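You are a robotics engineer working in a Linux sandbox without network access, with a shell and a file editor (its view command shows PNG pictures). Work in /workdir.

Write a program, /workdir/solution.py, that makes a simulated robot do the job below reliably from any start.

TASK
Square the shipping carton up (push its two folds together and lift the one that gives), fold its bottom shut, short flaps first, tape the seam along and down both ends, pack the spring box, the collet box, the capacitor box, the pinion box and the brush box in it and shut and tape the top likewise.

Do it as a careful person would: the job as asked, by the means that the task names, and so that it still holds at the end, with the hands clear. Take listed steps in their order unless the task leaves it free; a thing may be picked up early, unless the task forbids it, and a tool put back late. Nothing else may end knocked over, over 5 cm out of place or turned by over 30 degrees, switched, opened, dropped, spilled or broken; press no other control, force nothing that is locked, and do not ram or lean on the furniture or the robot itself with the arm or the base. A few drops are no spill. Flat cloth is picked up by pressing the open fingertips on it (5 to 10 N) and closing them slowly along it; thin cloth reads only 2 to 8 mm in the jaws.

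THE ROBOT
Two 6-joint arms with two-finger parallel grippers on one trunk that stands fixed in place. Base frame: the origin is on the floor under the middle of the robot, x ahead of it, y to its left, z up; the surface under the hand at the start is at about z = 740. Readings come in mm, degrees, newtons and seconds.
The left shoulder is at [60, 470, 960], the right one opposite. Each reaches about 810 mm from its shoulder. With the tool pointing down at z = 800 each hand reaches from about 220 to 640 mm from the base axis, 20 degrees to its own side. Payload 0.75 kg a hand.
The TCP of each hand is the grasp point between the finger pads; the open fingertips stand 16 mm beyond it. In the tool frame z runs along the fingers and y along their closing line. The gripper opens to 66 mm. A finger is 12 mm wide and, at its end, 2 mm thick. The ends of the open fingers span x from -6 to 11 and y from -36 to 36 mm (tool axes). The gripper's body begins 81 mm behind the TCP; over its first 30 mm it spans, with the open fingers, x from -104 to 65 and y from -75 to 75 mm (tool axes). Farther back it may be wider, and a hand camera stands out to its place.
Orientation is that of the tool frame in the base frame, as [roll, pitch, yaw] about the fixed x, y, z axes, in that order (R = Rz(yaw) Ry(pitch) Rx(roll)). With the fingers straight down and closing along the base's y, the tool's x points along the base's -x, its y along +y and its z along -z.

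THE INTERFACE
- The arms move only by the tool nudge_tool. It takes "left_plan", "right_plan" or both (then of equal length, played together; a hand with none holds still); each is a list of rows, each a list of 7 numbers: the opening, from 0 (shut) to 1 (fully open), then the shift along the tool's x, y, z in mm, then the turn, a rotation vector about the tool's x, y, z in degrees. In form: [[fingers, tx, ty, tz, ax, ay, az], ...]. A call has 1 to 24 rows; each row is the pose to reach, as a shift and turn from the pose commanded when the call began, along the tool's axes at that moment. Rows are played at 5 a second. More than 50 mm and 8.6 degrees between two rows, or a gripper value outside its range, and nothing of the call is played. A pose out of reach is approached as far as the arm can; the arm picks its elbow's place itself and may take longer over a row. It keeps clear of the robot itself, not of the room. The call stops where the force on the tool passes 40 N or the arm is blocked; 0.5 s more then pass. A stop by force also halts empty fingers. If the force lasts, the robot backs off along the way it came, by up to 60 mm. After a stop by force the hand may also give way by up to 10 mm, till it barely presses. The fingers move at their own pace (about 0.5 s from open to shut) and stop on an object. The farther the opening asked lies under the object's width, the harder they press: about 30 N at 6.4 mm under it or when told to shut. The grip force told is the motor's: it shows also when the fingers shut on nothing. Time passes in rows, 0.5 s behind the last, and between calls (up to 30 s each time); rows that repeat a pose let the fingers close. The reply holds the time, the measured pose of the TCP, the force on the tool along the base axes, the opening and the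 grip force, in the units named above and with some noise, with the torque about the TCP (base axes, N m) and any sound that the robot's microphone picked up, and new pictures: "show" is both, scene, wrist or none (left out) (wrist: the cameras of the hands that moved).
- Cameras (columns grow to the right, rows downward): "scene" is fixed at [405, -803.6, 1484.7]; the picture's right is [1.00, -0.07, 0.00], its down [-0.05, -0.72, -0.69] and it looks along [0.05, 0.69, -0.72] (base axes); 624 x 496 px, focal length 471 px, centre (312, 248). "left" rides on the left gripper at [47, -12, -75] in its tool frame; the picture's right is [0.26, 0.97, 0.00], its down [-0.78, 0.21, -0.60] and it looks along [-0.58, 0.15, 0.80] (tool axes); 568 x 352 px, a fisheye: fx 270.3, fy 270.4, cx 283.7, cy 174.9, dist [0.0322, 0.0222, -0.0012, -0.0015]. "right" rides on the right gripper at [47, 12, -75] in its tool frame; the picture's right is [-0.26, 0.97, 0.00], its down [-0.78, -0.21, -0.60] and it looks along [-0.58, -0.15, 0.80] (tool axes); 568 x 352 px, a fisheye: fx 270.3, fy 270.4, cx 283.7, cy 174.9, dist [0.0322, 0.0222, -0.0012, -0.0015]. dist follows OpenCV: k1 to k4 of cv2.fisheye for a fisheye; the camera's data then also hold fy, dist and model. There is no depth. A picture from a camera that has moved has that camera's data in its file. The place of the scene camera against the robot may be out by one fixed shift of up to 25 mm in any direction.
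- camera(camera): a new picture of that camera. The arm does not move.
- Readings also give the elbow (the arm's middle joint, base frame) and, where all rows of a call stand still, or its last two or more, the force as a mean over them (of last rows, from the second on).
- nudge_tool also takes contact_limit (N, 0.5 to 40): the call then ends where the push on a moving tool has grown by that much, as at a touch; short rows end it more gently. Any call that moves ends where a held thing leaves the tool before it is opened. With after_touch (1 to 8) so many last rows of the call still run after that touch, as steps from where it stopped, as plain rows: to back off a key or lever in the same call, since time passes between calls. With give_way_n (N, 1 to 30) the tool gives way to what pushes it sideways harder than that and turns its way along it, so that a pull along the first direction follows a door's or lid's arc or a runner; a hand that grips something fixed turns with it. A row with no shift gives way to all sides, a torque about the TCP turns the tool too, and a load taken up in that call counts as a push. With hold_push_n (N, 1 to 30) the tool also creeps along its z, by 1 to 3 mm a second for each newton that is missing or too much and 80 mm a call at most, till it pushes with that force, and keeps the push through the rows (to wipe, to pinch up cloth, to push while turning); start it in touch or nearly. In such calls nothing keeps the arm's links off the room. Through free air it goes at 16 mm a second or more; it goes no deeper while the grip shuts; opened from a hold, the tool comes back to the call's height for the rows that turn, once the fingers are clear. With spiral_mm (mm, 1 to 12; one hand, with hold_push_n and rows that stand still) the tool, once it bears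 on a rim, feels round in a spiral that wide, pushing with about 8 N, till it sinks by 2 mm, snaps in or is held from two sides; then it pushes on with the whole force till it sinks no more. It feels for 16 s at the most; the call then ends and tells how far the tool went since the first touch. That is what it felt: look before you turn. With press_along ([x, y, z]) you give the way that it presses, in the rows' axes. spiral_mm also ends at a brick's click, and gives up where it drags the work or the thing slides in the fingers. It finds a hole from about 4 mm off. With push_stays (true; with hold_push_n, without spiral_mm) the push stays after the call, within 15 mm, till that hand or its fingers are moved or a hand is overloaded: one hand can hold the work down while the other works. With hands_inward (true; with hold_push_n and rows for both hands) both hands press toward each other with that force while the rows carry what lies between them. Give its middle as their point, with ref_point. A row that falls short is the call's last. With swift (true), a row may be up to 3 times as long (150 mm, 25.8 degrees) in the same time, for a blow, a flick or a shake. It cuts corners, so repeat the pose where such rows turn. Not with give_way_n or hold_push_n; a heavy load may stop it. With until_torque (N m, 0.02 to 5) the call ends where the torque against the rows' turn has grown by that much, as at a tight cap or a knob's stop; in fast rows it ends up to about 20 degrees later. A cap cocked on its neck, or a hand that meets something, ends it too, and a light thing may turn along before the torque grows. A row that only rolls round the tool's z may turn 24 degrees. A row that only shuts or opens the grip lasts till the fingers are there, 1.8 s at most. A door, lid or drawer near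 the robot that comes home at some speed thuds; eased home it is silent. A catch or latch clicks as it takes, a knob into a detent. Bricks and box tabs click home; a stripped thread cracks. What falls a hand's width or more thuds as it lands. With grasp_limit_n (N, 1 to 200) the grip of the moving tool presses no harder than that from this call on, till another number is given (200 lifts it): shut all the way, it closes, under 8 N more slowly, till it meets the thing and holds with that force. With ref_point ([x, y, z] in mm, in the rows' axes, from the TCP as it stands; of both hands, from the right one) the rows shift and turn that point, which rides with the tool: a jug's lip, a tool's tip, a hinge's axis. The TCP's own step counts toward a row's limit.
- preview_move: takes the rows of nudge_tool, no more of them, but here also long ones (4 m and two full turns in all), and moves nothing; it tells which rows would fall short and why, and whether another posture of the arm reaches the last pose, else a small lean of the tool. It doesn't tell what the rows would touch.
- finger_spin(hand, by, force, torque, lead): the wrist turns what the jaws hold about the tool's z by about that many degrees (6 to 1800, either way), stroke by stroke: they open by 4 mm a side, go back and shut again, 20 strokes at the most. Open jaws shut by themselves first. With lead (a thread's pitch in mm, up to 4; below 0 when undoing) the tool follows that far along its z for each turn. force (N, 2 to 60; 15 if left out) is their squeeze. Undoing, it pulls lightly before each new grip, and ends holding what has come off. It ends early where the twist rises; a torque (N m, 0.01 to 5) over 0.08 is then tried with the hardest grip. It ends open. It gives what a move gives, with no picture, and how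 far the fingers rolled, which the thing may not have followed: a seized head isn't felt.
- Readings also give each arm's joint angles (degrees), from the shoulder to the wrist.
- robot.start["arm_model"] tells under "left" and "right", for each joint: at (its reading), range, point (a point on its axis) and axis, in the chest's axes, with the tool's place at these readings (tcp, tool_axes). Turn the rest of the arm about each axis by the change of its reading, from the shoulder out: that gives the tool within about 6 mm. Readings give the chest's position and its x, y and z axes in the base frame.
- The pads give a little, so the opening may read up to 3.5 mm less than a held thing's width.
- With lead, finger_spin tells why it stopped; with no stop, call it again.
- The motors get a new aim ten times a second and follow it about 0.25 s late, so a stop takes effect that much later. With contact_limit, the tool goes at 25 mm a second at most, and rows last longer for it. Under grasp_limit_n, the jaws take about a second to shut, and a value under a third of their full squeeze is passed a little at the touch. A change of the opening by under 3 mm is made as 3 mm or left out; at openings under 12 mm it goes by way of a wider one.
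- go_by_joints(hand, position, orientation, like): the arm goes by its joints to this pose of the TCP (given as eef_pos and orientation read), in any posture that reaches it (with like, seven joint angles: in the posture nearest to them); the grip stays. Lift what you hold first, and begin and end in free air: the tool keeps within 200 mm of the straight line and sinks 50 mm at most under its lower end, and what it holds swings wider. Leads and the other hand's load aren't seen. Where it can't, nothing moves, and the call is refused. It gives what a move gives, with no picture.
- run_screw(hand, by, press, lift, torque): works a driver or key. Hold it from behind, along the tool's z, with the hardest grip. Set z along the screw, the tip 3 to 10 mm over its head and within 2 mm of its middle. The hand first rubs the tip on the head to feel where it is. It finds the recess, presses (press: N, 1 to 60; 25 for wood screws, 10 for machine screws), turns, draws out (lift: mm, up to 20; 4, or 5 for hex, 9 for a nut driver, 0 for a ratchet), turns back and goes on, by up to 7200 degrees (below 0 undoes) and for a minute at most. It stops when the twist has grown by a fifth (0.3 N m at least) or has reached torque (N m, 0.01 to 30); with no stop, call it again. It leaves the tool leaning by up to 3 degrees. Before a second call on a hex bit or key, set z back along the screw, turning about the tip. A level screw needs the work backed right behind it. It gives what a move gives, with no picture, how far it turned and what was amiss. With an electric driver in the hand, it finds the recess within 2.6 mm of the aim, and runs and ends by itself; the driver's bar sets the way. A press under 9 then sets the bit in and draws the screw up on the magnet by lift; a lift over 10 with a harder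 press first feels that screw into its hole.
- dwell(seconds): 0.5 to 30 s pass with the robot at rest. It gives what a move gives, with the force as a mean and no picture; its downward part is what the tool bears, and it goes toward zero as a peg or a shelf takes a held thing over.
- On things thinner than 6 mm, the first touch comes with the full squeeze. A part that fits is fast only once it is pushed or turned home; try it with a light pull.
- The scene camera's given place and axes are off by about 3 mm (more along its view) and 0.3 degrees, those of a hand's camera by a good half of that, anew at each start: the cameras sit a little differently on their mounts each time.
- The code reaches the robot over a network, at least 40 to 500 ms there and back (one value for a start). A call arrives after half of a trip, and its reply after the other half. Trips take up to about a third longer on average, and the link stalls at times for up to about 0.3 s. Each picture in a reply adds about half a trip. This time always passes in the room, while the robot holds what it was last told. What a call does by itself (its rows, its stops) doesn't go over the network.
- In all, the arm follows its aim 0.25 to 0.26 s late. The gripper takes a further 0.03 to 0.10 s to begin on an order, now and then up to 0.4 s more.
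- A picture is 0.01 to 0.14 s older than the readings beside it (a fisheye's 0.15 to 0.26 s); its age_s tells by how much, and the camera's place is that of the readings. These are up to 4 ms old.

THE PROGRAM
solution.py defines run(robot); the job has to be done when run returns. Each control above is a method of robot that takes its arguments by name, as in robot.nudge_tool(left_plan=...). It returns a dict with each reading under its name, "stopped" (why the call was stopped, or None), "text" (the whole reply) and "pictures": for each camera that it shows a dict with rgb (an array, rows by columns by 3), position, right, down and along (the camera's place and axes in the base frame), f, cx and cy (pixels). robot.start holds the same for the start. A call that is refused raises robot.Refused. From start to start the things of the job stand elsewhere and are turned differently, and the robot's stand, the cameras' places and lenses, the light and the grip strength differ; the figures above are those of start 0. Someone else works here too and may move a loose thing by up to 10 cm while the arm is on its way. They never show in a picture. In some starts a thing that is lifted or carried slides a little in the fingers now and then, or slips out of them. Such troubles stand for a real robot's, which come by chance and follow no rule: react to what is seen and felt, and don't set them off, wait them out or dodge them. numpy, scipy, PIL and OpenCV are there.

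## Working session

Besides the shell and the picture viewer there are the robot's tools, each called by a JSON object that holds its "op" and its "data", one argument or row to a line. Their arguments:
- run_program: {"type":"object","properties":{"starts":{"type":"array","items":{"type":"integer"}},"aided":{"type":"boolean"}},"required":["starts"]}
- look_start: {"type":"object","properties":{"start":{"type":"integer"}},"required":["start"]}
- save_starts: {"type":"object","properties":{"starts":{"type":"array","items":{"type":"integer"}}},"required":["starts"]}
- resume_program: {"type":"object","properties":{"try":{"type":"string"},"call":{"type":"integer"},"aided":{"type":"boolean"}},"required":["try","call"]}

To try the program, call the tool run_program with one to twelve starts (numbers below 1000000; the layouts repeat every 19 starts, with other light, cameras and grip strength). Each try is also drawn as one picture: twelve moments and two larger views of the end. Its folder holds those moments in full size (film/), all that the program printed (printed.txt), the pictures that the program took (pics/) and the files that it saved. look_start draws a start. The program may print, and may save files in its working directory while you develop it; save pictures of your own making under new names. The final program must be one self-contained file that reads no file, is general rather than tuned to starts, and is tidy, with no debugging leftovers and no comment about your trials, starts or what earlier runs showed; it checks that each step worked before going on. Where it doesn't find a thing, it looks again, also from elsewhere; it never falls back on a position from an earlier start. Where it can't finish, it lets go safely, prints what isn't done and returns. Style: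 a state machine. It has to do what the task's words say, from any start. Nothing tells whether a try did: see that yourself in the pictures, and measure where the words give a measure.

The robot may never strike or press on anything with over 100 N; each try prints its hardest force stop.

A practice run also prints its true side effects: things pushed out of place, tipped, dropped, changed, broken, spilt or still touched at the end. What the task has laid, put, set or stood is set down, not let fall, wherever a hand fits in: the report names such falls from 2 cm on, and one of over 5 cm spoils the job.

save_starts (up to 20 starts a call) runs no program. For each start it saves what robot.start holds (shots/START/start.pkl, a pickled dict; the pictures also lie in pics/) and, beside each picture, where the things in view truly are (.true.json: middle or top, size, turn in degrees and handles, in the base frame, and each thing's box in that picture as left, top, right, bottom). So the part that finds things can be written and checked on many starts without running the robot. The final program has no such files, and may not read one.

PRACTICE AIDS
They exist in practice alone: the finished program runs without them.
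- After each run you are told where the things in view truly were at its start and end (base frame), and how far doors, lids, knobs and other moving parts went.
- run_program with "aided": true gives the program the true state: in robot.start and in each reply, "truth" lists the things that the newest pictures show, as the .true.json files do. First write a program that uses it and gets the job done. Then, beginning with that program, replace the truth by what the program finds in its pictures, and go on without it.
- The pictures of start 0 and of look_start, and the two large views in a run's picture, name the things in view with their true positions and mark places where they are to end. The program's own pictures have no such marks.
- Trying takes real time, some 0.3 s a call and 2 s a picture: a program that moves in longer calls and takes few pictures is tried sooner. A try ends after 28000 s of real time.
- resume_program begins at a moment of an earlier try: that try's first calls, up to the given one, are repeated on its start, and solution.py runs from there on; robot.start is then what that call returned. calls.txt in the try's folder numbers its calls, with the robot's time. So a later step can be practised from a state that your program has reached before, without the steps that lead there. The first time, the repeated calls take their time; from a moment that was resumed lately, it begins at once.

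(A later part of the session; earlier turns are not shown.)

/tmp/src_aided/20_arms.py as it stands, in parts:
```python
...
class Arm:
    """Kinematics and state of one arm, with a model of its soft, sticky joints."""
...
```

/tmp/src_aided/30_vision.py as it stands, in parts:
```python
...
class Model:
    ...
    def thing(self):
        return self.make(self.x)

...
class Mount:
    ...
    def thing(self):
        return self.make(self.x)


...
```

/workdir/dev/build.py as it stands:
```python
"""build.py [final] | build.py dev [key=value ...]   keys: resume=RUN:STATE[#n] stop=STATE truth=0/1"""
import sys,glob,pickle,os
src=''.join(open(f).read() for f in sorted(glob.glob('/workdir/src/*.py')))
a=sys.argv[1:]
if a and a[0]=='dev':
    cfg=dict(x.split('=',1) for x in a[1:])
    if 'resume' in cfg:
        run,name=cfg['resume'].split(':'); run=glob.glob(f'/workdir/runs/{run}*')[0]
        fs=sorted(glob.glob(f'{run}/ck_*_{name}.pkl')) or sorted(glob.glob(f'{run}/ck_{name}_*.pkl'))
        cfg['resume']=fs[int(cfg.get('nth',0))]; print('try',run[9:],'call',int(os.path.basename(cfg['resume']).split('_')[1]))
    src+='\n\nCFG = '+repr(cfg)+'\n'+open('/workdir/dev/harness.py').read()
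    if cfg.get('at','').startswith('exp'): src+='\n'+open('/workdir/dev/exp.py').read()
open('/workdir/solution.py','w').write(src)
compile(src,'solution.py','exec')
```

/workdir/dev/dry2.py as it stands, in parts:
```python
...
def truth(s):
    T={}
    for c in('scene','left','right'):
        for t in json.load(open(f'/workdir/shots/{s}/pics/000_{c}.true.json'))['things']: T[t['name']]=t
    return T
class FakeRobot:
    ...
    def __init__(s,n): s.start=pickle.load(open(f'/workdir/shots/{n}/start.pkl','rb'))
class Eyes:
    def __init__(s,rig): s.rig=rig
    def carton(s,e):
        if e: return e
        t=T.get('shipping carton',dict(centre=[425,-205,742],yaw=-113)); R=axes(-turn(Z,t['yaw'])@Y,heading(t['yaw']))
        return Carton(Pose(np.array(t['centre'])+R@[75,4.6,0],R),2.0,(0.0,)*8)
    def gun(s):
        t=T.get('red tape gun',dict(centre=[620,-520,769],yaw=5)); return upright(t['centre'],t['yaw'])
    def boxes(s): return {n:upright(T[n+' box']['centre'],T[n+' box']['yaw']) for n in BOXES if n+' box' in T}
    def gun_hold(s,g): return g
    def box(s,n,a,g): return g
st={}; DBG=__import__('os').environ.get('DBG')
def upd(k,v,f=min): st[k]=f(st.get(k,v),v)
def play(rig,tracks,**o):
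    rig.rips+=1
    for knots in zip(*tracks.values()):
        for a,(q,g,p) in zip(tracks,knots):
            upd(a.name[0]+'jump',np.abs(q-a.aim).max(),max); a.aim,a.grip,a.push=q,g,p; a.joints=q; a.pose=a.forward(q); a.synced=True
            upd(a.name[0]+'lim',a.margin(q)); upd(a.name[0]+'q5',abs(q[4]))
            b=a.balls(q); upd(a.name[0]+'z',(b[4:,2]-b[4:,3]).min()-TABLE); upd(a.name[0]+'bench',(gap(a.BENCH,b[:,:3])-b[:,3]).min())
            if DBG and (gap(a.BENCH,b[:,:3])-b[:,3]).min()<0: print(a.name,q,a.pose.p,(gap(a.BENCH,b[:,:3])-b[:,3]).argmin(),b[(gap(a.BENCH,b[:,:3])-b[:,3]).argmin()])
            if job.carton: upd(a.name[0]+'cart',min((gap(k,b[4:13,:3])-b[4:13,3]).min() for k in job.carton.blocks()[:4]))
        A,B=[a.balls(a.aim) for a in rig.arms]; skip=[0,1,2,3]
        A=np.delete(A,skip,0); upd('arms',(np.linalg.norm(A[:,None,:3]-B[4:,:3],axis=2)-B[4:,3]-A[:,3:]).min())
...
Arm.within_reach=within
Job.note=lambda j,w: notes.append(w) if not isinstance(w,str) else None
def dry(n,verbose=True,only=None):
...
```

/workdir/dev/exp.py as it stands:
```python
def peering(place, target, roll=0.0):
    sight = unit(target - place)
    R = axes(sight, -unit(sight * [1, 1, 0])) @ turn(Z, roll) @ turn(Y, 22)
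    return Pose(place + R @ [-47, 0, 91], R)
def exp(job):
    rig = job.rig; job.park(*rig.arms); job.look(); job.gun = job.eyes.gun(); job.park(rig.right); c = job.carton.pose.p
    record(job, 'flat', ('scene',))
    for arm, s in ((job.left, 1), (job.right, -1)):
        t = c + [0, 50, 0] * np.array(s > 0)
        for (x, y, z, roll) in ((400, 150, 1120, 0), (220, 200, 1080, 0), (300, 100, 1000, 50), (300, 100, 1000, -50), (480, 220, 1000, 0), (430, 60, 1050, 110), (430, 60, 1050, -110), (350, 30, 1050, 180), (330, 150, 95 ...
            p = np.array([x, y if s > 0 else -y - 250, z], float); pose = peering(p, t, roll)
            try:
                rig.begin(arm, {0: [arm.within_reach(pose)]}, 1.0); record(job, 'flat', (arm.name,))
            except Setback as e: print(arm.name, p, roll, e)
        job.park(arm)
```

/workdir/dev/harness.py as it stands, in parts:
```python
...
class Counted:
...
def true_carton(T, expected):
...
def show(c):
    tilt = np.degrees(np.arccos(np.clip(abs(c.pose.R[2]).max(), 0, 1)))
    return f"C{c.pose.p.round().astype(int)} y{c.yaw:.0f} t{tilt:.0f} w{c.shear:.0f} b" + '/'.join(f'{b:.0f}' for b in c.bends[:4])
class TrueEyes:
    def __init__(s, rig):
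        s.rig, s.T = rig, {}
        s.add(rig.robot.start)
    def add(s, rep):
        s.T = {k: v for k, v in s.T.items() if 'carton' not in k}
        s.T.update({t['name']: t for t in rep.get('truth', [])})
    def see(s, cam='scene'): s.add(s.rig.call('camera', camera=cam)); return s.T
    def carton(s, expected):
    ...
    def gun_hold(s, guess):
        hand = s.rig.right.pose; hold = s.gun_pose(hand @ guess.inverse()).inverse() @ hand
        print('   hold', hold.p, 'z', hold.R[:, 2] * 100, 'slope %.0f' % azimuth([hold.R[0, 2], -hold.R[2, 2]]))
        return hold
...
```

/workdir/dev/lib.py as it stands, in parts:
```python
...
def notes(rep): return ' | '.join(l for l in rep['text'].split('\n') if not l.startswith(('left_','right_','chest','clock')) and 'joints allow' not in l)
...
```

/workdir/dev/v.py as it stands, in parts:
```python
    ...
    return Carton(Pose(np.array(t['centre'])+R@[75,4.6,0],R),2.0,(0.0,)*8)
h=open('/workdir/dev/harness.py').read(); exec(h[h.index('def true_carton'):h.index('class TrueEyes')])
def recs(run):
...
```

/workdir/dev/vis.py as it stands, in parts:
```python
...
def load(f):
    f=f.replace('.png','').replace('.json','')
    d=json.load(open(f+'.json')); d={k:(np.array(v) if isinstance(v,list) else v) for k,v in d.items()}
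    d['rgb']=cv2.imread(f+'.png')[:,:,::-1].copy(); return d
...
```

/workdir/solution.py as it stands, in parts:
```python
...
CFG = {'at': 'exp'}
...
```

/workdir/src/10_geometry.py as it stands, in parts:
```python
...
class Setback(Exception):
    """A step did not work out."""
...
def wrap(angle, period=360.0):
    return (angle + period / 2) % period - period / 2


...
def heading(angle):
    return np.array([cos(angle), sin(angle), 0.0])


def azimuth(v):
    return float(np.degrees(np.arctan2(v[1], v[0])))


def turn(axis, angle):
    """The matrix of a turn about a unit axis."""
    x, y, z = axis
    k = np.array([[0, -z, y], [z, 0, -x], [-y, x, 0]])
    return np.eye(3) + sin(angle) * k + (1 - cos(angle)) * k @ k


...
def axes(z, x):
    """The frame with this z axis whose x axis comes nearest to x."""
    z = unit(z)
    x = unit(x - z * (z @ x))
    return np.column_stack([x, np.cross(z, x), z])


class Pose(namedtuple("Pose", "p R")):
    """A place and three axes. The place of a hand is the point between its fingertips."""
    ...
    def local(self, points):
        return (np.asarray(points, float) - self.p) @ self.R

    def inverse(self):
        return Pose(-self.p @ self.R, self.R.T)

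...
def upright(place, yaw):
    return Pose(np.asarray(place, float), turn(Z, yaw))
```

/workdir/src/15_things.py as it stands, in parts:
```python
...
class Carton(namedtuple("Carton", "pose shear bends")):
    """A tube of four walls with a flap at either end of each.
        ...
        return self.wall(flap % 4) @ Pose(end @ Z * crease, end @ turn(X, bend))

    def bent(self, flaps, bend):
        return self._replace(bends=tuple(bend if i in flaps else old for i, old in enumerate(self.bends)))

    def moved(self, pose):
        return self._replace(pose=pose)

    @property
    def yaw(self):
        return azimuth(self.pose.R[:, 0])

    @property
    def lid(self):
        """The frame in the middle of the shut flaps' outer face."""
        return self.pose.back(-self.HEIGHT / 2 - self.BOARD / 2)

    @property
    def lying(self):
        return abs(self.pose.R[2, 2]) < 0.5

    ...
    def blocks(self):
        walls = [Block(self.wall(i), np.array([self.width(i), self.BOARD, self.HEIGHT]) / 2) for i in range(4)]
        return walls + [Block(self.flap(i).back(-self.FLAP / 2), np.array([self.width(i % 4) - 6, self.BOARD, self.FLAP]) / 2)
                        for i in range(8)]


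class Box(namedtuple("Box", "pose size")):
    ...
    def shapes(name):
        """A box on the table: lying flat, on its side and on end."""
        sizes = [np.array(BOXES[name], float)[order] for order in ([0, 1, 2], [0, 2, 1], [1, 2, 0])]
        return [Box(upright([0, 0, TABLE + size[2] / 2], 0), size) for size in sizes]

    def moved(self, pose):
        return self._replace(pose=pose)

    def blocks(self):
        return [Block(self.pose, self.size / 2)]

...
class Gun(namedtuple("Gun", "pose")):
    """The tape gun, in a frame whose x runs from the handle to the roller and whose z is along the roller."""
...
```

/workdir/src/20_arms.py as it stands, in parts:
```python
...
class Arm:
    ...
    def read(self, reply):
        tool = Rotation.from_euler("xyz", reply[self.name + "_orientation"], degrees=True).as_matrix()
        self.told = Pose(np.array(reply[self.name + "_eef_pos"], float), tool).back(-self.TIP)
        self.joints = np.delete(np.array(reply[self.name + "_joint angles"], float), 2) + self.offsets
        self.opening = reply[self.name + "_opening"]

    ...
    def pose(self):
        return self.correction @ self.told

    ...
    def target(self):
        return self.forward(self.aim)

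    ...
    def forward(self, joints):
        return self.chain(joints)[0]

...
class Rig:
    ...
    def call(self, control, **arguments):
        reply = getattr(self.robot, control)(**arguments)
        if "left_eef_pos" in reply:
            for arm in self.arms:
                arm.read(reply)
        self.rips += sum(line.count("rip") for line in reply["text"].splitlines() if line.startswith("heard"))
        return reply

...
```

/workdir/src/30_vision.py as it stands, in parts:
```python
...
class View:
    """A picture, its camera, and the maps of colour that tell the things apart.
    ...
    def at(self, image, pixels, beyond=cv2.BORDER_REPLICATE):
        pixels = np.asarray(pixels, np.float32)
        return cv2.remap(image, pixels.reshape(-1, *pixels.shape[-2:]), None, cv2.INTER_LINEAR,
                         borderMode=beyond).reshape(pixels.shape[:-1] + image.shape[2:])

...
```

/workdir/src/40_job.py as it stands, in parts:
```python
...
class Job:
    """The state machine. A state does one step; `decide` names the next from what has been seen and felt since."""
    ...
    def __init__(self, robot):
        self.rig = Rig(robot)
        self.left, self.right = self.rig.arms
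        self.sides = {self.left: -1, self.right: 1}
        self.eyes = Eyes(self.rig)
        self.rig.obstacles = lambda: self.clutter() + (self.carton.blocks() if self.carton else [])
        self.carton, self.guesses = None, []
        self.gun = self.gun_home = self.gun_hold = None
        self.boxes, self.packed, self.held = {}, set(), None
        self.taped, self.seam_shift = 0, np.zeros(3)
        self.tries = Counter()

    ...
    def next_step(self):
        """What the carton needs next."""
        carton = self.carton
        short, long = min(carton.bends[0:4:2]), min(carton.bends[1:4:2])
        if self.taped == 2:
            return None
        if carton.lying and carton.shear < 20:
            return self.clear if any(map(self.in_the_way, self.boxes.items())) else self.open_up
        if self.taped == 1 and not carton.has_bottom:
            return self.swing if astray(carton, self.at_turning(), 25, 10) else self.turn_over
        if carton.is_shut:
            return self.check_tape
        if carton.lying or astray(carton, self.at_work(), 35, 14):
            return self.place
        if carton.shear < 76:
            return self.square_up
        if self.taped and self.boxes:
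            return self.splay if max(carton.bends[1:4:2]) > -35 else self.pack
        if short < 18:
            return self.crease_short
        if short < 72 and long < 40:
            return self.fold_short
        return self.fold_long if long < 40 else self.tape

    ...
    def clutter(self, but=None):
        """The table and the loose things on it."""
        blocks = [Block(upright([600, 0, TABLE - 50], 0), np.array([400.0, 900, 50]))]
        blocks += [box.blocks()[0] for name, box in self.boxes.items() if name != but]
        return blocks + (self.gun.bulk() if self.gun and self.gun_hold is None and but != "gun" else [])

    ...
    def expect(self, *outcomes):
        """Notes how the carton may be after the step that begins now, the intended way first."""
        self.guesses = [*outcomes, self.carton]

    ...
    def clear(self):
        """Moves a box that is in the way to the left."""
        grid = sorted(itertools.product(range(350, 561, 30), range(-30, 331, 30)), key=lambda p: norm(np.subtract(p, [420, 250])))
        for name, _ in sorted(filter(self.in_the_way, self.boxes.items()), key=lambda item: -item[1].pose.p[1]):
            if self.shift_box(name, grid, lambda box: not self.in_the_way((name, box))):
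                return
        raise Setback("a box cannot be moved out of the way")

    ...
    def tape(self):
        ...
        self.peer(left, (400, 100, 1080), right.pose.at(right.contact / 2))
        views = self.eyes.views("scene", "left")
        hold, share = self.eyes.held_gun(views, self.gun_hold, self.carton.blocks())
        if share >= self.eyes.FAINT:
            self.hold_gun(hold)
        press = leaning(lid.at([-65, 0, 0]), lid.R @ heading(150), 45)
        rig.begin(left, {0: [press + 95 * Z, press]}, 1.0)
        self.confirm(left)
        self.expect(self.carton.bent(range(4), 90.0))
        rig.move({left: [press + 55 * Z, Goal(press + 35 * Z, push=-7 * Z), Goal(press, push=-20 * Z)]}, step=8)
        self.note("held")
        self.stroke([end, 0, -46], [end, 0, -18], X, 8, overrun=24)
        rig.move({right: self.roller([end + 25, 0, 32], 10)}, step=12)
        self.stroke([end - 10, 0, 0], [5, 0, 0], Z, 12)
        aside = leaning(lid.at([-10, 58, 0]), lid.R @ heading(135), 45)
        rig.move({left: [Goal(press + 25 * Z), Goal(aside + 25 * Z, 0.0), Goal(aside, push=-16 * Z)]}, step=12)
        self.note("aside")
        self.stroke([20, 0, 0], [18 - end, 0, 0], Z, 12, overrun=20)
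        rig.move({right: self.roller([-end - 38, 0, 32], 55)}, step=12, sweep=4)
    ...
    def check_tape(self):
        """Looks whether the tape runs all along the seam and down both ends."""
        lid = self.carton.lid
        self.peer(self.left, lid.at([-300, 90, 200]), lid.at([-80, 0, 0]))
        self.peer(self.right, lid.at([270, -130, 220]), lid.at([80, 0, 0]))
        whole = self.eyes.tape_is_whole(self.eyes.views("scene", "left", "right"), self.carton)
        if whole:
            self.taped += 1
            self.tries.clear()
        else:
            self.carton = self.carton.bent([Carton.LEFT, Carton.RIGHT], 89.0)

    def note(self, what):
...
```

```bash
cd /workdir; df -h /workdir /tmp | cat; du -sh runs; python - <<'E'
p='/workdir/src/40_job.py'; s=open(p).read()
def sub(t,*pairs):
    for a,b in zip(pairs[::2],pairs[1::2]):
        assert t.count(a)==1,(a,t.count(a))
        t=t.replace(a,b)
    return t
s=sub(s,'''        if carton.is_shut:
            return self.check_tape
''','''        if self.fresh_tape and long > 80:
            return self.check_tape
''','self.taped, self.seam_shift = 0, np.zeros(3)','self.taped, self.fresh_tape, self.seam_shift = 0, False, np.zeros(3)',
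'''        self.expect(self.carton.bent(range(4), 90.0))
''','''        self.expect(self.carton.bent(range(4), 90.0))
        self.fresh_tape = True
''','''        if whole:
            self.taped += 1
            self.tries.clear()
        else:
            self.carton = self.carton.bent([Carton.LEFT, Carton.RIGHT], 89.0)
''','''        self.fresh_tape = False
        if not whole:
            raise Setback("the tape is not whole")
        self.carton, self.taped = self.carton.bent(range(4), 90.0), self.taped + 1
        self.tries.clear()
''')
open(p,'w').write(s)
p='/workdir/src/15_things.py'; s=open(p).read()
s=sub(s,'''    @property
    def is_shut(self):
        return self.bends[1] == 90

''','')
open(p,'w').write(s)
h=open('/workdir/dev/harness.py').read()
h=h[:h.index('class TrueEyes')]+'''class Dev:
    T, gauge, depth, job, state, n0, t0 = {}, np.zeros(3), 0, None, '', 0, time.time()
def truth_of(rep): return {t['name']: t for t in rep.get('truth', [])}
def true_gun(T, guess):
    t = T['red tape gun']; c, h = np.array(t['centre']), np.array(t['handles'][0])
    return Pose(c + Dev.gauge, axes(h - c, guess.R[:, 1]) @ axes(np.array([-94., -17, 0]), Y).T)
def gauged(T, expected):
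    c = true_carton(T, expected); return c.moved(c.pose + Dev.gauge)
def versus(kind, thing, share):
    T = Dev.T
    if thing is None: return f'{kind} none'
    try:
        if kind == 'carton':
            c = gauged(T, thing)
            return f"{share:.2f} d{(thing.pose.p - c.pose.p).round().astype(int)} y{wrap(thing.yaw - c.yaw, 180):.0f} w{thing.shear - c.shear:.0f} b" + '/'.join(f'{a - b:.0f}' for a, b in zip(thing.bends[:4], c.bends)) + '  ' + show(c)
        t = T['red tape gun' if kind == 'gun' else kind + ' box']
        return f"{kind[:3]} {share:.2f} d{(thing.pose.p - t['centre'] - Dev.gauge).round().astype(int)} y{wrap(azimuth(thing.pose.R[:, 0]) - t['yaw'], 360 if kind == 'gun' else 90):.0f}"
    except Exception as e: return f'{kind[:3]} {share:.2f} at {thing.pose.p.round()} ?'
def logged(name, text):
    inner = getattr(Eyes, name)
    def f(s, *a, **k):
        Dev.depth += 1; t = time.process_time()
        try: r = inner(s, *a, **k)
        finally: Dev.depth -= 1
        if not Dev.depth: print(f'   {name}', text(s, a, r), f'{time.process_time() - t:.0f}s' * (time.process_time() - t > 3))
        return r
    setattr(Eyes, name, f)
def log_held(s, a, r):
    hand = s.rig.right.pose; out = f'{r[1]:.2f} hold{r[0].p.round()} s{azimuth([r[0].R[0, 2], -r[0].R[2, 2]]):.0f}'
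    if 'red tape gun' in Dev.T:
        g = hand @ r[0].inverse(); out += f' roller error {g.R.T @ (g.at(Gun.ROLLER) - true_gun(Dev.T, g).at(Gun.ROLLER))}'
    return out
def log_calibrate(s, a, r):
    if 'shipping carton' in Dev.flat: Dev.gauge = r.pose.p - true_carton(Dev.flat, r).pose.p
    return f'gauge {Dev.gauge} ' + ' '.join(f'{x.offsets} {x.base}' for x in s.rig.arms)
logged('carton', lambda s, a, r: versus('carton', *r))
for _n in ('locate', 'find', 'refine'): logged(_n, lambda s, a, r: versus(a[1], *r))
logged('held_gun', log_held); logged('calibrate', log_calibrate); logged('tape_is_whole', lambda s, a, r: r)
def plain(v):
    if isinstance(v, (Pose, Carton, Box, Gun)): return (type(v).__name__, *[plain(u) for u in v])
    if isinstance(v, dict): return {k: plain(u) for k, u in v.items()}
    return [plain(u) for u in v] if isinstance(v, list) else v
def views(s, *names):
    out, pics, T = [], {}, {}
    for name in names:
        rep = s.rig.call('camera', camera=name); pics[name] = picture = dict(rep['pictures'][name]); T.update(truth_of(rep))
        view = View(name, picture, s.arms[name].correction if name in s.arms else s.scene_correction, s.rig.arms)
        view.table = s.table[name]; out.append(view)
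    Dev.T = T = {**truth_of(s.rig.robot.last), **T}; job = Dev.job
    if Dev.state == 'survey': Dev.flat = {**getattr(Dev, 'flat', {}), **T}
    if CFG.get('rec', '1') == '1':
        for p in pics.values(): p['rgb'] = cv2.imencode('.png', np.asarray(p['rgb'])[:, :, ::-1])[1].tobytes()
        pickle.dump(dict(state=Dev.state, caller=sys._getframe(1).f_code.co_name, pics=pics, truth=T, gauge=Dev.gauge, table=s.table, scene=plain(s.scene_correction),
                         last={k: v for k, v in s.rig.robot.last.items() if k not in ('pictures', 'truth', 'text')}, calib=[(a.offsets, a.base) for a in s.rig.arms],
                         **{k: plain(getattr(job, k)) for k in ('carton', 'guesses', 'boxes', 'gun', 'gun_hold', 'taped')}), open(f'rec_{s.rig.robot.n:04d}.pkl', 'wb'))
    return out
Eyes.views = views
class Stop(BaseException): pass
def note(job, what):
    rig = job.rig
    if callable(what):
        Dev.state = name = what.__name__; job.tries[name] -= 1; save(job, name); job.tries[name] += 1
        if name != 'inspect': print(f"== #{rig.robot.n} t={rig.robot.last['clock']:.0f} r={time.time() - Dev.t0:.0f} {name}")
        if name == CFG.get('stop') and rig.robot.n > Dev.n0:
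            Dev.stops = getattr(Dev, 'stops', 0) + 1
            if Dev.stops > int(CFG.get('after', 0)): raise Stop
        return
    out = f'#{rig.robot.n} {what} '
    out += ' '.join(f"{a.name[0]}{(a.pose.p - a.target.p).round().astype(int)}o{a.opening:.0f}" for a in rig.arms if np.abs(a.aim - job.PARKED).max() > 1 and a.name[0] in CFG.get('arms', 'lr'))
    T = truth_of(rig.robot.last)
    try: c = gauged(T, job.carton); out += ' ' + show(c) * (show(c) != getattr(Dev, 'shown', '')); Dev.shown = show(c)
    except Exception as e: c = None
    if job.gun_hold is not None and c and 'red tape gun' in T:
        g = c.lid.inverse() @ true_gun(T, job.right.pose @ job.gun_hold.inverse())
        out += f" roller{g.at(Gun.ROLLER).round().astype(int)} lean{azimuth([-g.R[2, 0], g.R[0, 0]]):.0f}"
        h = (c.lid @ g).inverse() @ job.right.pose; out += f" hold{h.p.round().astype(int)} s{azimuth([h.R[0, 2], -h.R[2, 2]]):.0f}"
    if isinstance(what, tuple) and what[1:2] and str(what[1]) + ' box' in T and c and what[0] == 'down':
        t = T[what[1] + ' box']; out += f" box{c.pose.local(t['centre'] + Dev.gauge).round().astype(int)} y{wrap(t['yaw'] - c.yaw, 90):.0f} t{t.get('tilt')}"
    print(out, *[h[:40] for h in rig.robot.heard]); rig.robot.heard.clear()
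Job.note = note
def save(job, name):
    rig = job.rig; robot, obs = rig.robot, rig.obstacles; rig.robot = rig.obstacles = None
    pickle.dump((job, Dev.gauge), open(f'ck_{robot.n:04d}_{name}.pkl', 'wb')); rig.robot, rig.obstacles = robot, obs
class Loader(pickle.Unpickler):
    def find_class(s, m, n): return globals()[n] if n in globals() and not m.startswith(('numpy', 'scipy', 'builtins', 'collections')) else super().find_class(m, n)
def run(robot):
    import types
    m = sys.modules.get(Job.__module__)
    if m is None or getattr(m, 'Job', None) is not Job:
        m = sys.modules[Job.__module__] = types.ModuleType(Job.__module__); m.__dict__.update(globals())
    Dev.t0 = time.time()
    if 'resume' in CFG:
        Dev.n0 = int(CFG['resume'].split('/')[-1].split('_')[1])
        job, Dev.gauge = Loader(open(CFG['resume'], 'rb')).load(); job.rig.robot = Counted(robot, Dev.n0)
        job.rig.obstacles = lambda: job.clutter() + (job.carton.blocks() if job.carton else [])
        fresh = Job(robot); job.__dict__ = {**fresh.__dict__, **job.__dict__}; job.eyes.__dict__ = {**fresh.eyes.__dict__, **job.eyes.__dict__}
        job.rig.__dict__ = {**fresh.rig.__dict__, **job.rig.__dict__}
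        for a in job.rig.arms: a.__dict__ = {**Arm(a.name, robot.start).__dict__, **a.__dict__}
    else: job = Job(Counted(robot))
    Dev.job = job
    try: globals()[CFG['at']](job) if 'at' in CFG else job.run()
    except Stop: pass
    print(f'end r={time.time() - Dev.t0:.0f} cpu={time.process_time():.0f}')
'''
open('/workdir/dev/harness.py','w').write(h)
d=open('/workdir/dev/dry2.py').read()
d=d[:d.index('class Eyes:')]+'''class Eyes:
    PLAIN,FAINT=0.8,0.6
    def __init__(s,rig): s.rig=rig; s.scene_place=np.array(rig.robot.start['pictures']['scene']['position'],float)
    def views(s,*n): return list(n)
    def balance(s,*a): pass
    def calibrate(s,scene,c,shots): return c
    def carton(s,v,g,c): return g[0],1
    def refine(s,v,k,g,*a,**kw): return g,1
    def locate(s,v,k,g,*a,**kw):
        if k!='carton' or job.carton: return g,1
        t=T.get('shipping carton',dict(centre=[425,-205,742],yaw=-113)); R=axes(-turn(Z,t['yaw'])@Y,heading(t['yaw']))
        return Carton(Pose(np.array(t['centre'])+R@[75,4.6,0],R),2.0,(0.0,)*8),1
    def find(s,v,k,shapes,c):
        t=T.get('red tape gun',dict(centre=[620,-520,769],yaw=5)) if k=='gun' else T[k+' box']
        return shapes[0].moved(upright(t['centre'],t['yaw'])),1
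    def held_gun(s,v,h,c): return h,1
    def tape_is_whole(s,*a): return True
Job.inside=lambda j,v,n: j.carton.has_bottom
Job.feel_flap=lambda *a: None
'''+d[d.index('st={}'):]
d=d.replace("a.joints=q; a.pose=a.forward(q); a.synced=True\n            upd","a.joints=q; a.told=a.forward(q); a.synced=True; a.opening=max(66*g,fake_opening(a))\n            upd").replace("a.pose=a.forward(q)","a.told=a.forward(q)")
d=d[:d.index('Job.note=')]+'''def fake_opening(a):
    f=sys._getframe(1)
    while f:
        if f.f_code.co_name=='pick': return f.f_locals['width']-1
        f=f.f_back
    return 22 if a.name=='right' and cur[0] in('take_gun','tape') else a.opening if len(a.cargo) else 2
cur=['',0]
def flush():
    name=cur[0]
    if name and (not ONLY or name in ONLY) and (name!='inspect' or ONLY):
        print(f'{name:13s}',' '.join(f'{k}={v:.0f}' for k,v in sorted(st.items()) if not(k.endswith(('lim','bench','cart','z','q5','arms')) and v>(5 if k.endswith('lim') else 15) or k.endswith('lean') and v<1 or k.endswith('jump') and v<25)),[tuple(round(v) if isinstance(v,float) else v for v in x) if isinstance(x,tuple) else x for x in notes[:2]],f'{time.process_time()-cur[1]:.0f}s')
    st.clear(); notes.clear()
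def note(j,w):
    if callable(w):
        flush(); cur[:]=w.__name__,time.process_time()
        if cur[0]==STOP: raise KeyboardInterrupt
    elif not isinstance(w,str): notes.append(w)
Job.note=note; notes=[]
import os,time
ONLY=os.environ.get('ONLY'); STOP=os.environ.get('STOP')
if __name__=='__main__':
    if len(sys.argv)>2: Job.WORK=np.array([float(v) for v in sys.argv[2:4]]); Job.WORK_YAW=float(sys.argv[4])
    for n in sys.argv[1].split(','):
        print('start',n); T=truth(int(n)); job=Job(FakeRobot(int(n))); cur[0]=''
        try: job.run(); flush()
        except KeyboardInterrupt: pass
'''
open('/workdir/dev/dry2.py','w').write(d)
E
timeout 500 python dev/dry2.py 18
```

```text
Filesystem      Size  Used Avail Use% Mounted on
/dev/vda        252G  2.3G   79G   3% /
/dev/vda        252G  2.3G   79G   3% /
786M	runs
start 18
survey         [] 0s
seek           [] 0s
clear         lz=-26 [('picked', 'capacitor', (0, 0, 0)), ('down', 'capacitor')] 0s
open_up        [] 0s
place         rlean=1 [(35, 20, -55, 1)] 0s
square_up     arms=-4 rlean=9 [[(44, 1), (0, 1)]] 0s
crease_short   [(24, 0, -1)] 0s
crease_short   [(-24, 16, 1)] 0s
fold_short    rlean=8 [] 0s
fold_long     llean=2 [[(-50, 15), (25, 25)], (0, 30)] 0s
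take_gun      rz=-106 [] 0s
tape          arms=5 llean=10 rlean=1 [] 1s
put_gun       rz=-113 [] 0s
check_tape     [] 0s
swing         llean=2 llim=3 [[(48, -1), (40, -1)], 22] 0s
turn_over      [[(8, 0, -180), (8, 0, -180)], (0,)] 1s
place         rlean=1 [(25, 0, -55, 1)] 0s
splay          [(0, -40), (-55, -98)] 0s
pack          lz=-26 [('picked', 'capacitor', (0, 0, 0)), ('down', 'capacitor')] 0s
pack          rlim=5 rz=-15 [('picked', 'capacitor', (0, 11, 0)), ('down', 'capacitor')] 0s
pack          lz=-29 [('picked', 'spring', (0, 0, 0)), ('down', 'spring')] 0s
pack          rcart=14 rz=-18 [('picked', 'spring', (0, 19, 0)), ('down', 'spring')] 0s
pack          lz=-27 [('picked', 'collet', (0, 0, 0)), ('down', 'collet')] 0s
pack          rlim=4 rz=-16 [('picked', 'collet', (0, 11, 0)), ('down', 'collet')] 0s
pack          lz=-24 [('picked', 'pinion', (0, 0, 0)), ('down', 'pinion')] 0s
pack          rlim=0 rz=-17 [('picked', 'pinion', (3, -10, 0)), ('down', 'pinion')] 0s
pack          lz=-30 [('picked', 'brush', (0, 0, 0)), ('down', 'brush')] 0s
pack          rcart=12 rz=-19 [('picked', 'brush', (0, 19, 0)), ('down', 'brush')] 0s
crease_short   [(0, 0, -1)] 0s
crease_short   [(0, 8, 1)] 0s
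fold_short    rlean=3 [] 0s
fold_long     rflips=1 [[(-45, 15), (25, 25)], (0, 30)] 0s
take_gun      rz=-106 [] 0s
tape          arms=5 llean=4 llim=2 [] 1s
put_gun       rz=-113 [] 0s
The carton is packed, shut and taped.
check_tape     [] 0s
```

```bash
cd /workdir; python dev/build.py dev
```

```text
(no output)
```

{"op": "run_program", "data": {
  "starts": [18],
  "aided": true
}}

```text
start 18: the program ran to its end; ended at 452 s after 169 calls; force stops 1, the hardest at 40 N; side effects: sp carton on the floor; sp carton front top is still touched; picture: runs/086_start18/film.png
truly, at the start (base frame, mm): shipping carton middle [463.0, -45.0, 742.0], turned -90.0 degrees; spring box middle [440.0, 269.0, 753.0], turned -82.0 degrees; shipping carton inside top [421.0, -45.0, 818.0], turned -90.0 degrees; collet box middle [370.0, 283.0, 755.0], turned -106.0 degrees; capacitor box middle [462.0, 148.0, 756.0], turned -169.0 degrees; pinion box middle [515.0, 281.0, 758.0], turned -7.0 degrees; brush box middle [593.0, 277.0, 752.0], turned 98.0 degrees; shipping carton front bottom flap middle [377.0, -44.0, 742.0], turned to 0.0 degrees (shut 90.0, open 0.0); shipping carton back bottom flap middle [376.0, -194.0, 751.0], turned to 0.0 degrees (shut 90.0, open 0.0); shipping carton left bottom flap middle [381.0, -9.0, 748.0], turned to 0.0 degrees (shut 90.0, open 0.0); shipping carton right bottom flap middle [380.0, -229.0, 744.0], turned to -0.0 degrees (shut 90.0, open 0.0); shipping carton left wall middle [463.0, -10.0, 748.0], turned to 2.0 degrees (shut 90.0, open 0.0); shipping carton back wall middle [462.0, -195.0, 751.0], turned to 178.0 degrees (shut 90.0, open 0.0); shipping carton right wall middle [462.0, -230.0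, 744.0], turned to 2.0 degrees (shut 90.0, open 0.0); shipping carton front top flap middle [550.0, -45.0, 742.0], turned to 0.0 degrees (shut 90.0, open 0.0); shipping carton left top flap middle [546.0, -10.0, 748.0], turned to 0.0 degrees (shut 90.0, open 0.0)
truly, at the end (base frame, mm): spring box middle [440.0, 269.0, 753.0], turned -82.0 degrees; shipping carton inside top [215.0, -276.0, 103.0], turned 60.0 degrees; collet box middle [370.0, 283.0, 755.0], turned -106.0 degrees; capacitor box middle [413.0, 184.0, 756.0], turned 21.0 degrees; pinion box middle [515.0, 281.0, 758.0], turned -7.0 degrees; brush box middle [593.0, 277.0, 752.0], turned 98.0 degrees
truly, parts that move: shipping carton front bottom flap turns from 90 (shut) to 0 (open) degrees: 0 at the start, 0 to 0.7 on the way, 0.7 at the end; shipping carton back bottom flap turns from 90 (shut) to 0 (open) degrees: 0 at the start, 0 to 0.1 on the way, 0.1 at the end; shipping carton left bottom flap turns from 90 (shut) to 0 (open) degrees: 0 at the start, 0 to 0 on the way, 0 at the end; shipping carton right bottom flap turns from 90 (shut) to 0 (open) degrees: -0 at the start, -0 to -0 on the way, -0 at the end; shipping carton left wall turns from 90 (shut) to 0 (open) degrees: 2 at the start, 2 to 80.8 on the way, 39 at the end; shipping carton back wall turns from 90 (shut) to 0 (open) degrees: 178 at the start, 99.2 to 178 on the way, 141 at the end; shipping carton right wall turns from 90 (shut) to 0 (open) degrees: 2 at the start, 2 to 80.8 on the way, 39 at the end; shipping carton front top flap turns from 90 (shut) to 0 (open) degrees: 0 at the start, 0 to 1.3 on the way, 1.3 at the end
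box[-301   10   54] y0 t1
   refine cap 0.92 d[ 0 -2  0] y-0 
== #61 t=171 r=100 open_up
   locate 0.94 d[ 0 -1  0] y-0 w0 b0/0/0/0  C[ 460 -118  747] y-90 t0 w2 b-0/0/0/0 
#74 pushed l[-25 -29   1]o3 r[-18  40   4]o14 C[ 457 -127  747] y-85 t0 w2 b-0/0/0/0
#75 45 l[-23 -26   0]o1 r[-6 10 -2]o14 
#76 88 l[-23 -25   0]o1 r[-4  6  2]o14 C[ 458 -127  747] y-85 t0 w2 b0/0/0/0
   carton 0.98 d[-2  0  0] y-1 w0 b0/-0/0/-0  C[ 458 -127  747] y-85 t0 w2 b-0/0/0/0 
== #84 t=232 r=135 open_up
   locate 0.95 d[ 0 -1  0] y-0 w0 b0/-0/0/0  C[ 457 -127  747] y-85 t0 w2 b-0/0/0/0 
#94 pushed l[0 1 0]o0 r[-2  9  1]o11 C[ 456 -104  758] y-85 t0 w11 b-0/0/0/0
#95 45 l[ 0  1 -1]o0 r[ 2 -4  0]o13 C[457 -88 793] y-85 t0 w40 b-0/0/0/0
#96 88 l[ 0  2 -1]o0 r[ 10 -10  14]o14 C[456 -43 819] y-84 t1 w81 b-0/0/0/0
   carton 0.96 d[-1 -1  1] y-0 w1 b3/1/-0/4  C[ 459 -101  769] y-86 t0 w19 b-0/0/0/0 
== #104 t=288 r=174 clear
   refine cap 0.92 d[ 0 -2  0] y-0 
#112 ('picked', 'capacitor', (0, 0, 0)) l[-1  0  0]o45 C[ 458 -101  769] y-86 t0 w19 b3/0/0/0
#117 ('down', 'capacitor') l[ 0  2 -1]o45  box[-288  -13   30] y17 t0
   refine cap 0.92 d[ 0 -3  0] y-0 
== #122 t=334 r=196 open_up
   locate 0.79 d[ 1 -2 -1] y-0 w-1 b3/1/0/6  C[ 458 -101  769] y-86 t0 w19 b-0/0/0/0 
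#134 pushed l[-22 -24   0]o2 r[-19  43   4]o13 C[444 -85 800] y-84 t0 w48 b-0/0/0/0
#135 45 l[-22 -22   0]o1 r[-6  9 -4]o13 C[447 -72 819] y-83 t6 w50 b-0/0/0/0
#136 88 l[-20 -16  -1]o0 r[ 12 -19  -1]o12 C[454 -38 837] y-79 t10 w69 b-0/0/0/0
!! STOP 138 stopped in row 16 (right hand): the force on the tool passed its limit at 40 N (the readings are from after the stop); the commanded pose is now the measured on
open_up: stopped in row 16 (right hand): the force on the tool passed its limit at 40 N (the readings are from after the stop); the commanded pose is now the measured one
   carton car 0.16 at [597.  57. 776.] ? 
inspect: the carton is not in sight
   carton car 0.17 at [427. -35. 766.] ? 
inspect: the carton is not in sight
   carton car 0.19 at [611. -51. 785.] ? 3s
inspect: the carton is not in sight
   carton car 0.10 at [590. -96. 799.] ? 
inspect: the carton is not in sight
   carton car 0.14 at [ 444. -112.  751.] ? 
inspect: the carton is not in sight
Giving up at 'inspect': the bottom is not shut and taped; the spring box is not packed; the collet box is not packed; the capacitor box is not packed; the pinion box is not packed; the brush box is not packed; the top is not shut and taped.
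end r=296 cpu=29
```

```bash
cd /workdir; head -24 runs/086_start18/printed.txt | cut -c1-200; grep -h -A4 "open_up" runs/06[2-8]*/printed.txt | cut -c1-160 | head -30
```

```text
== #0 t=0 r=0 survey
   locate car 0.97 at [ 469. -111.  747.] ? 
solution.py:1887: RuntimeWarning: Mean of empty slice.
  A, B = np.array(A), np.array(B); R = Rotation.align_vectors(B - B.mean(0), A - A.mean(0))[0].as_matrix(); p = B.mean(0) - R @ A.mean(0)
numpy/_core/_methods.py:144: RuntimeWarning: invalid value encountered in scalar divide
  ret = ret.dtype.type(ret / rcount)
   locate car 0.96 at [ 468. -112.  747.] ? 
   calibrate gauge [-2.4  2.4  0.4] [ 0.4  0.2  0.1 -0.9 -0.4 -1.9] [ 0.4 -0.3 -2.1] [-0.4 -0.1 -0.1  1.6  0.9 -0.1] [ 0.3  0.8 -2.3] 
== #37 t=104 r=56 seek
   find gun 0.88 d[ 0 -2  0] y0 5s
   find spr 0.90 d[ 2 -2  0] y-0 
   find col 0.69 d[-16 -11   0] y-1 
   find cap 0.90 d[ 4 -6  0] y-5 
   find pin 0.81 d[ 3 -3  0] y-0 
   find bru 0.92 d[ 2 -2  0] y-1 
== #43 t=116 r=70 clear
   refine cap 0.92 d[ 4 -2  0] y-1 
#50 ('picked', 'capacitor', (0, 0, 0)) l[ 0  1 -2]o45 C[ 460 -118  747] y-90 t0 w2 b0/0/0/0
#56 ('down', 'capacitor') l[-1  1 -1]o45 C[ 460 -118  747] y-90 t0 w2 b-0/0/0/0 box[-301   10   54] y0 t1
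   refine cap 0.92 d[ 0 -2  0] y-0 
== #61 t=171 r=100 open_up
   locate 0.94 d[ 0 -1  0] y-0 w0 b0/0/0/0  C[ 460 -118  747] y-90 t0 w2 b-0/0/0/0 
#74 pushed l[-25 -29   1]o3 r[-18  40   4]o14 C[ 457 -127  747] y-85 t0 w2 b-0/0/0/0
#75 45 l[-23 -26   0]o1 r[-6 10 -2]o14 
== #12 t=29 open_up C[ 463 -120  746] y-90 t0 w2 b-0/0/0/0
#21 pushed l[ 2 -1  1]o0 r[-2  4  0]o10 C[ 463 -107  757] y-91 t3 w2 b-0/0/0/0
#22 45 l[11 12 -1]o0 r[  8 -17  -1]o12 C[471 -89 792] y-91 t14 w2 b-0/0/0/0
#23 88 l[10 13 -2]o2 r[ 5 -2 11]o14 C[471 -35 818] y-91 t0 w80 b-0/0/0/0
== #32 t=103 stand_up C[467 -97 769] y-91 t0 w20 b-0/0/0/0
```

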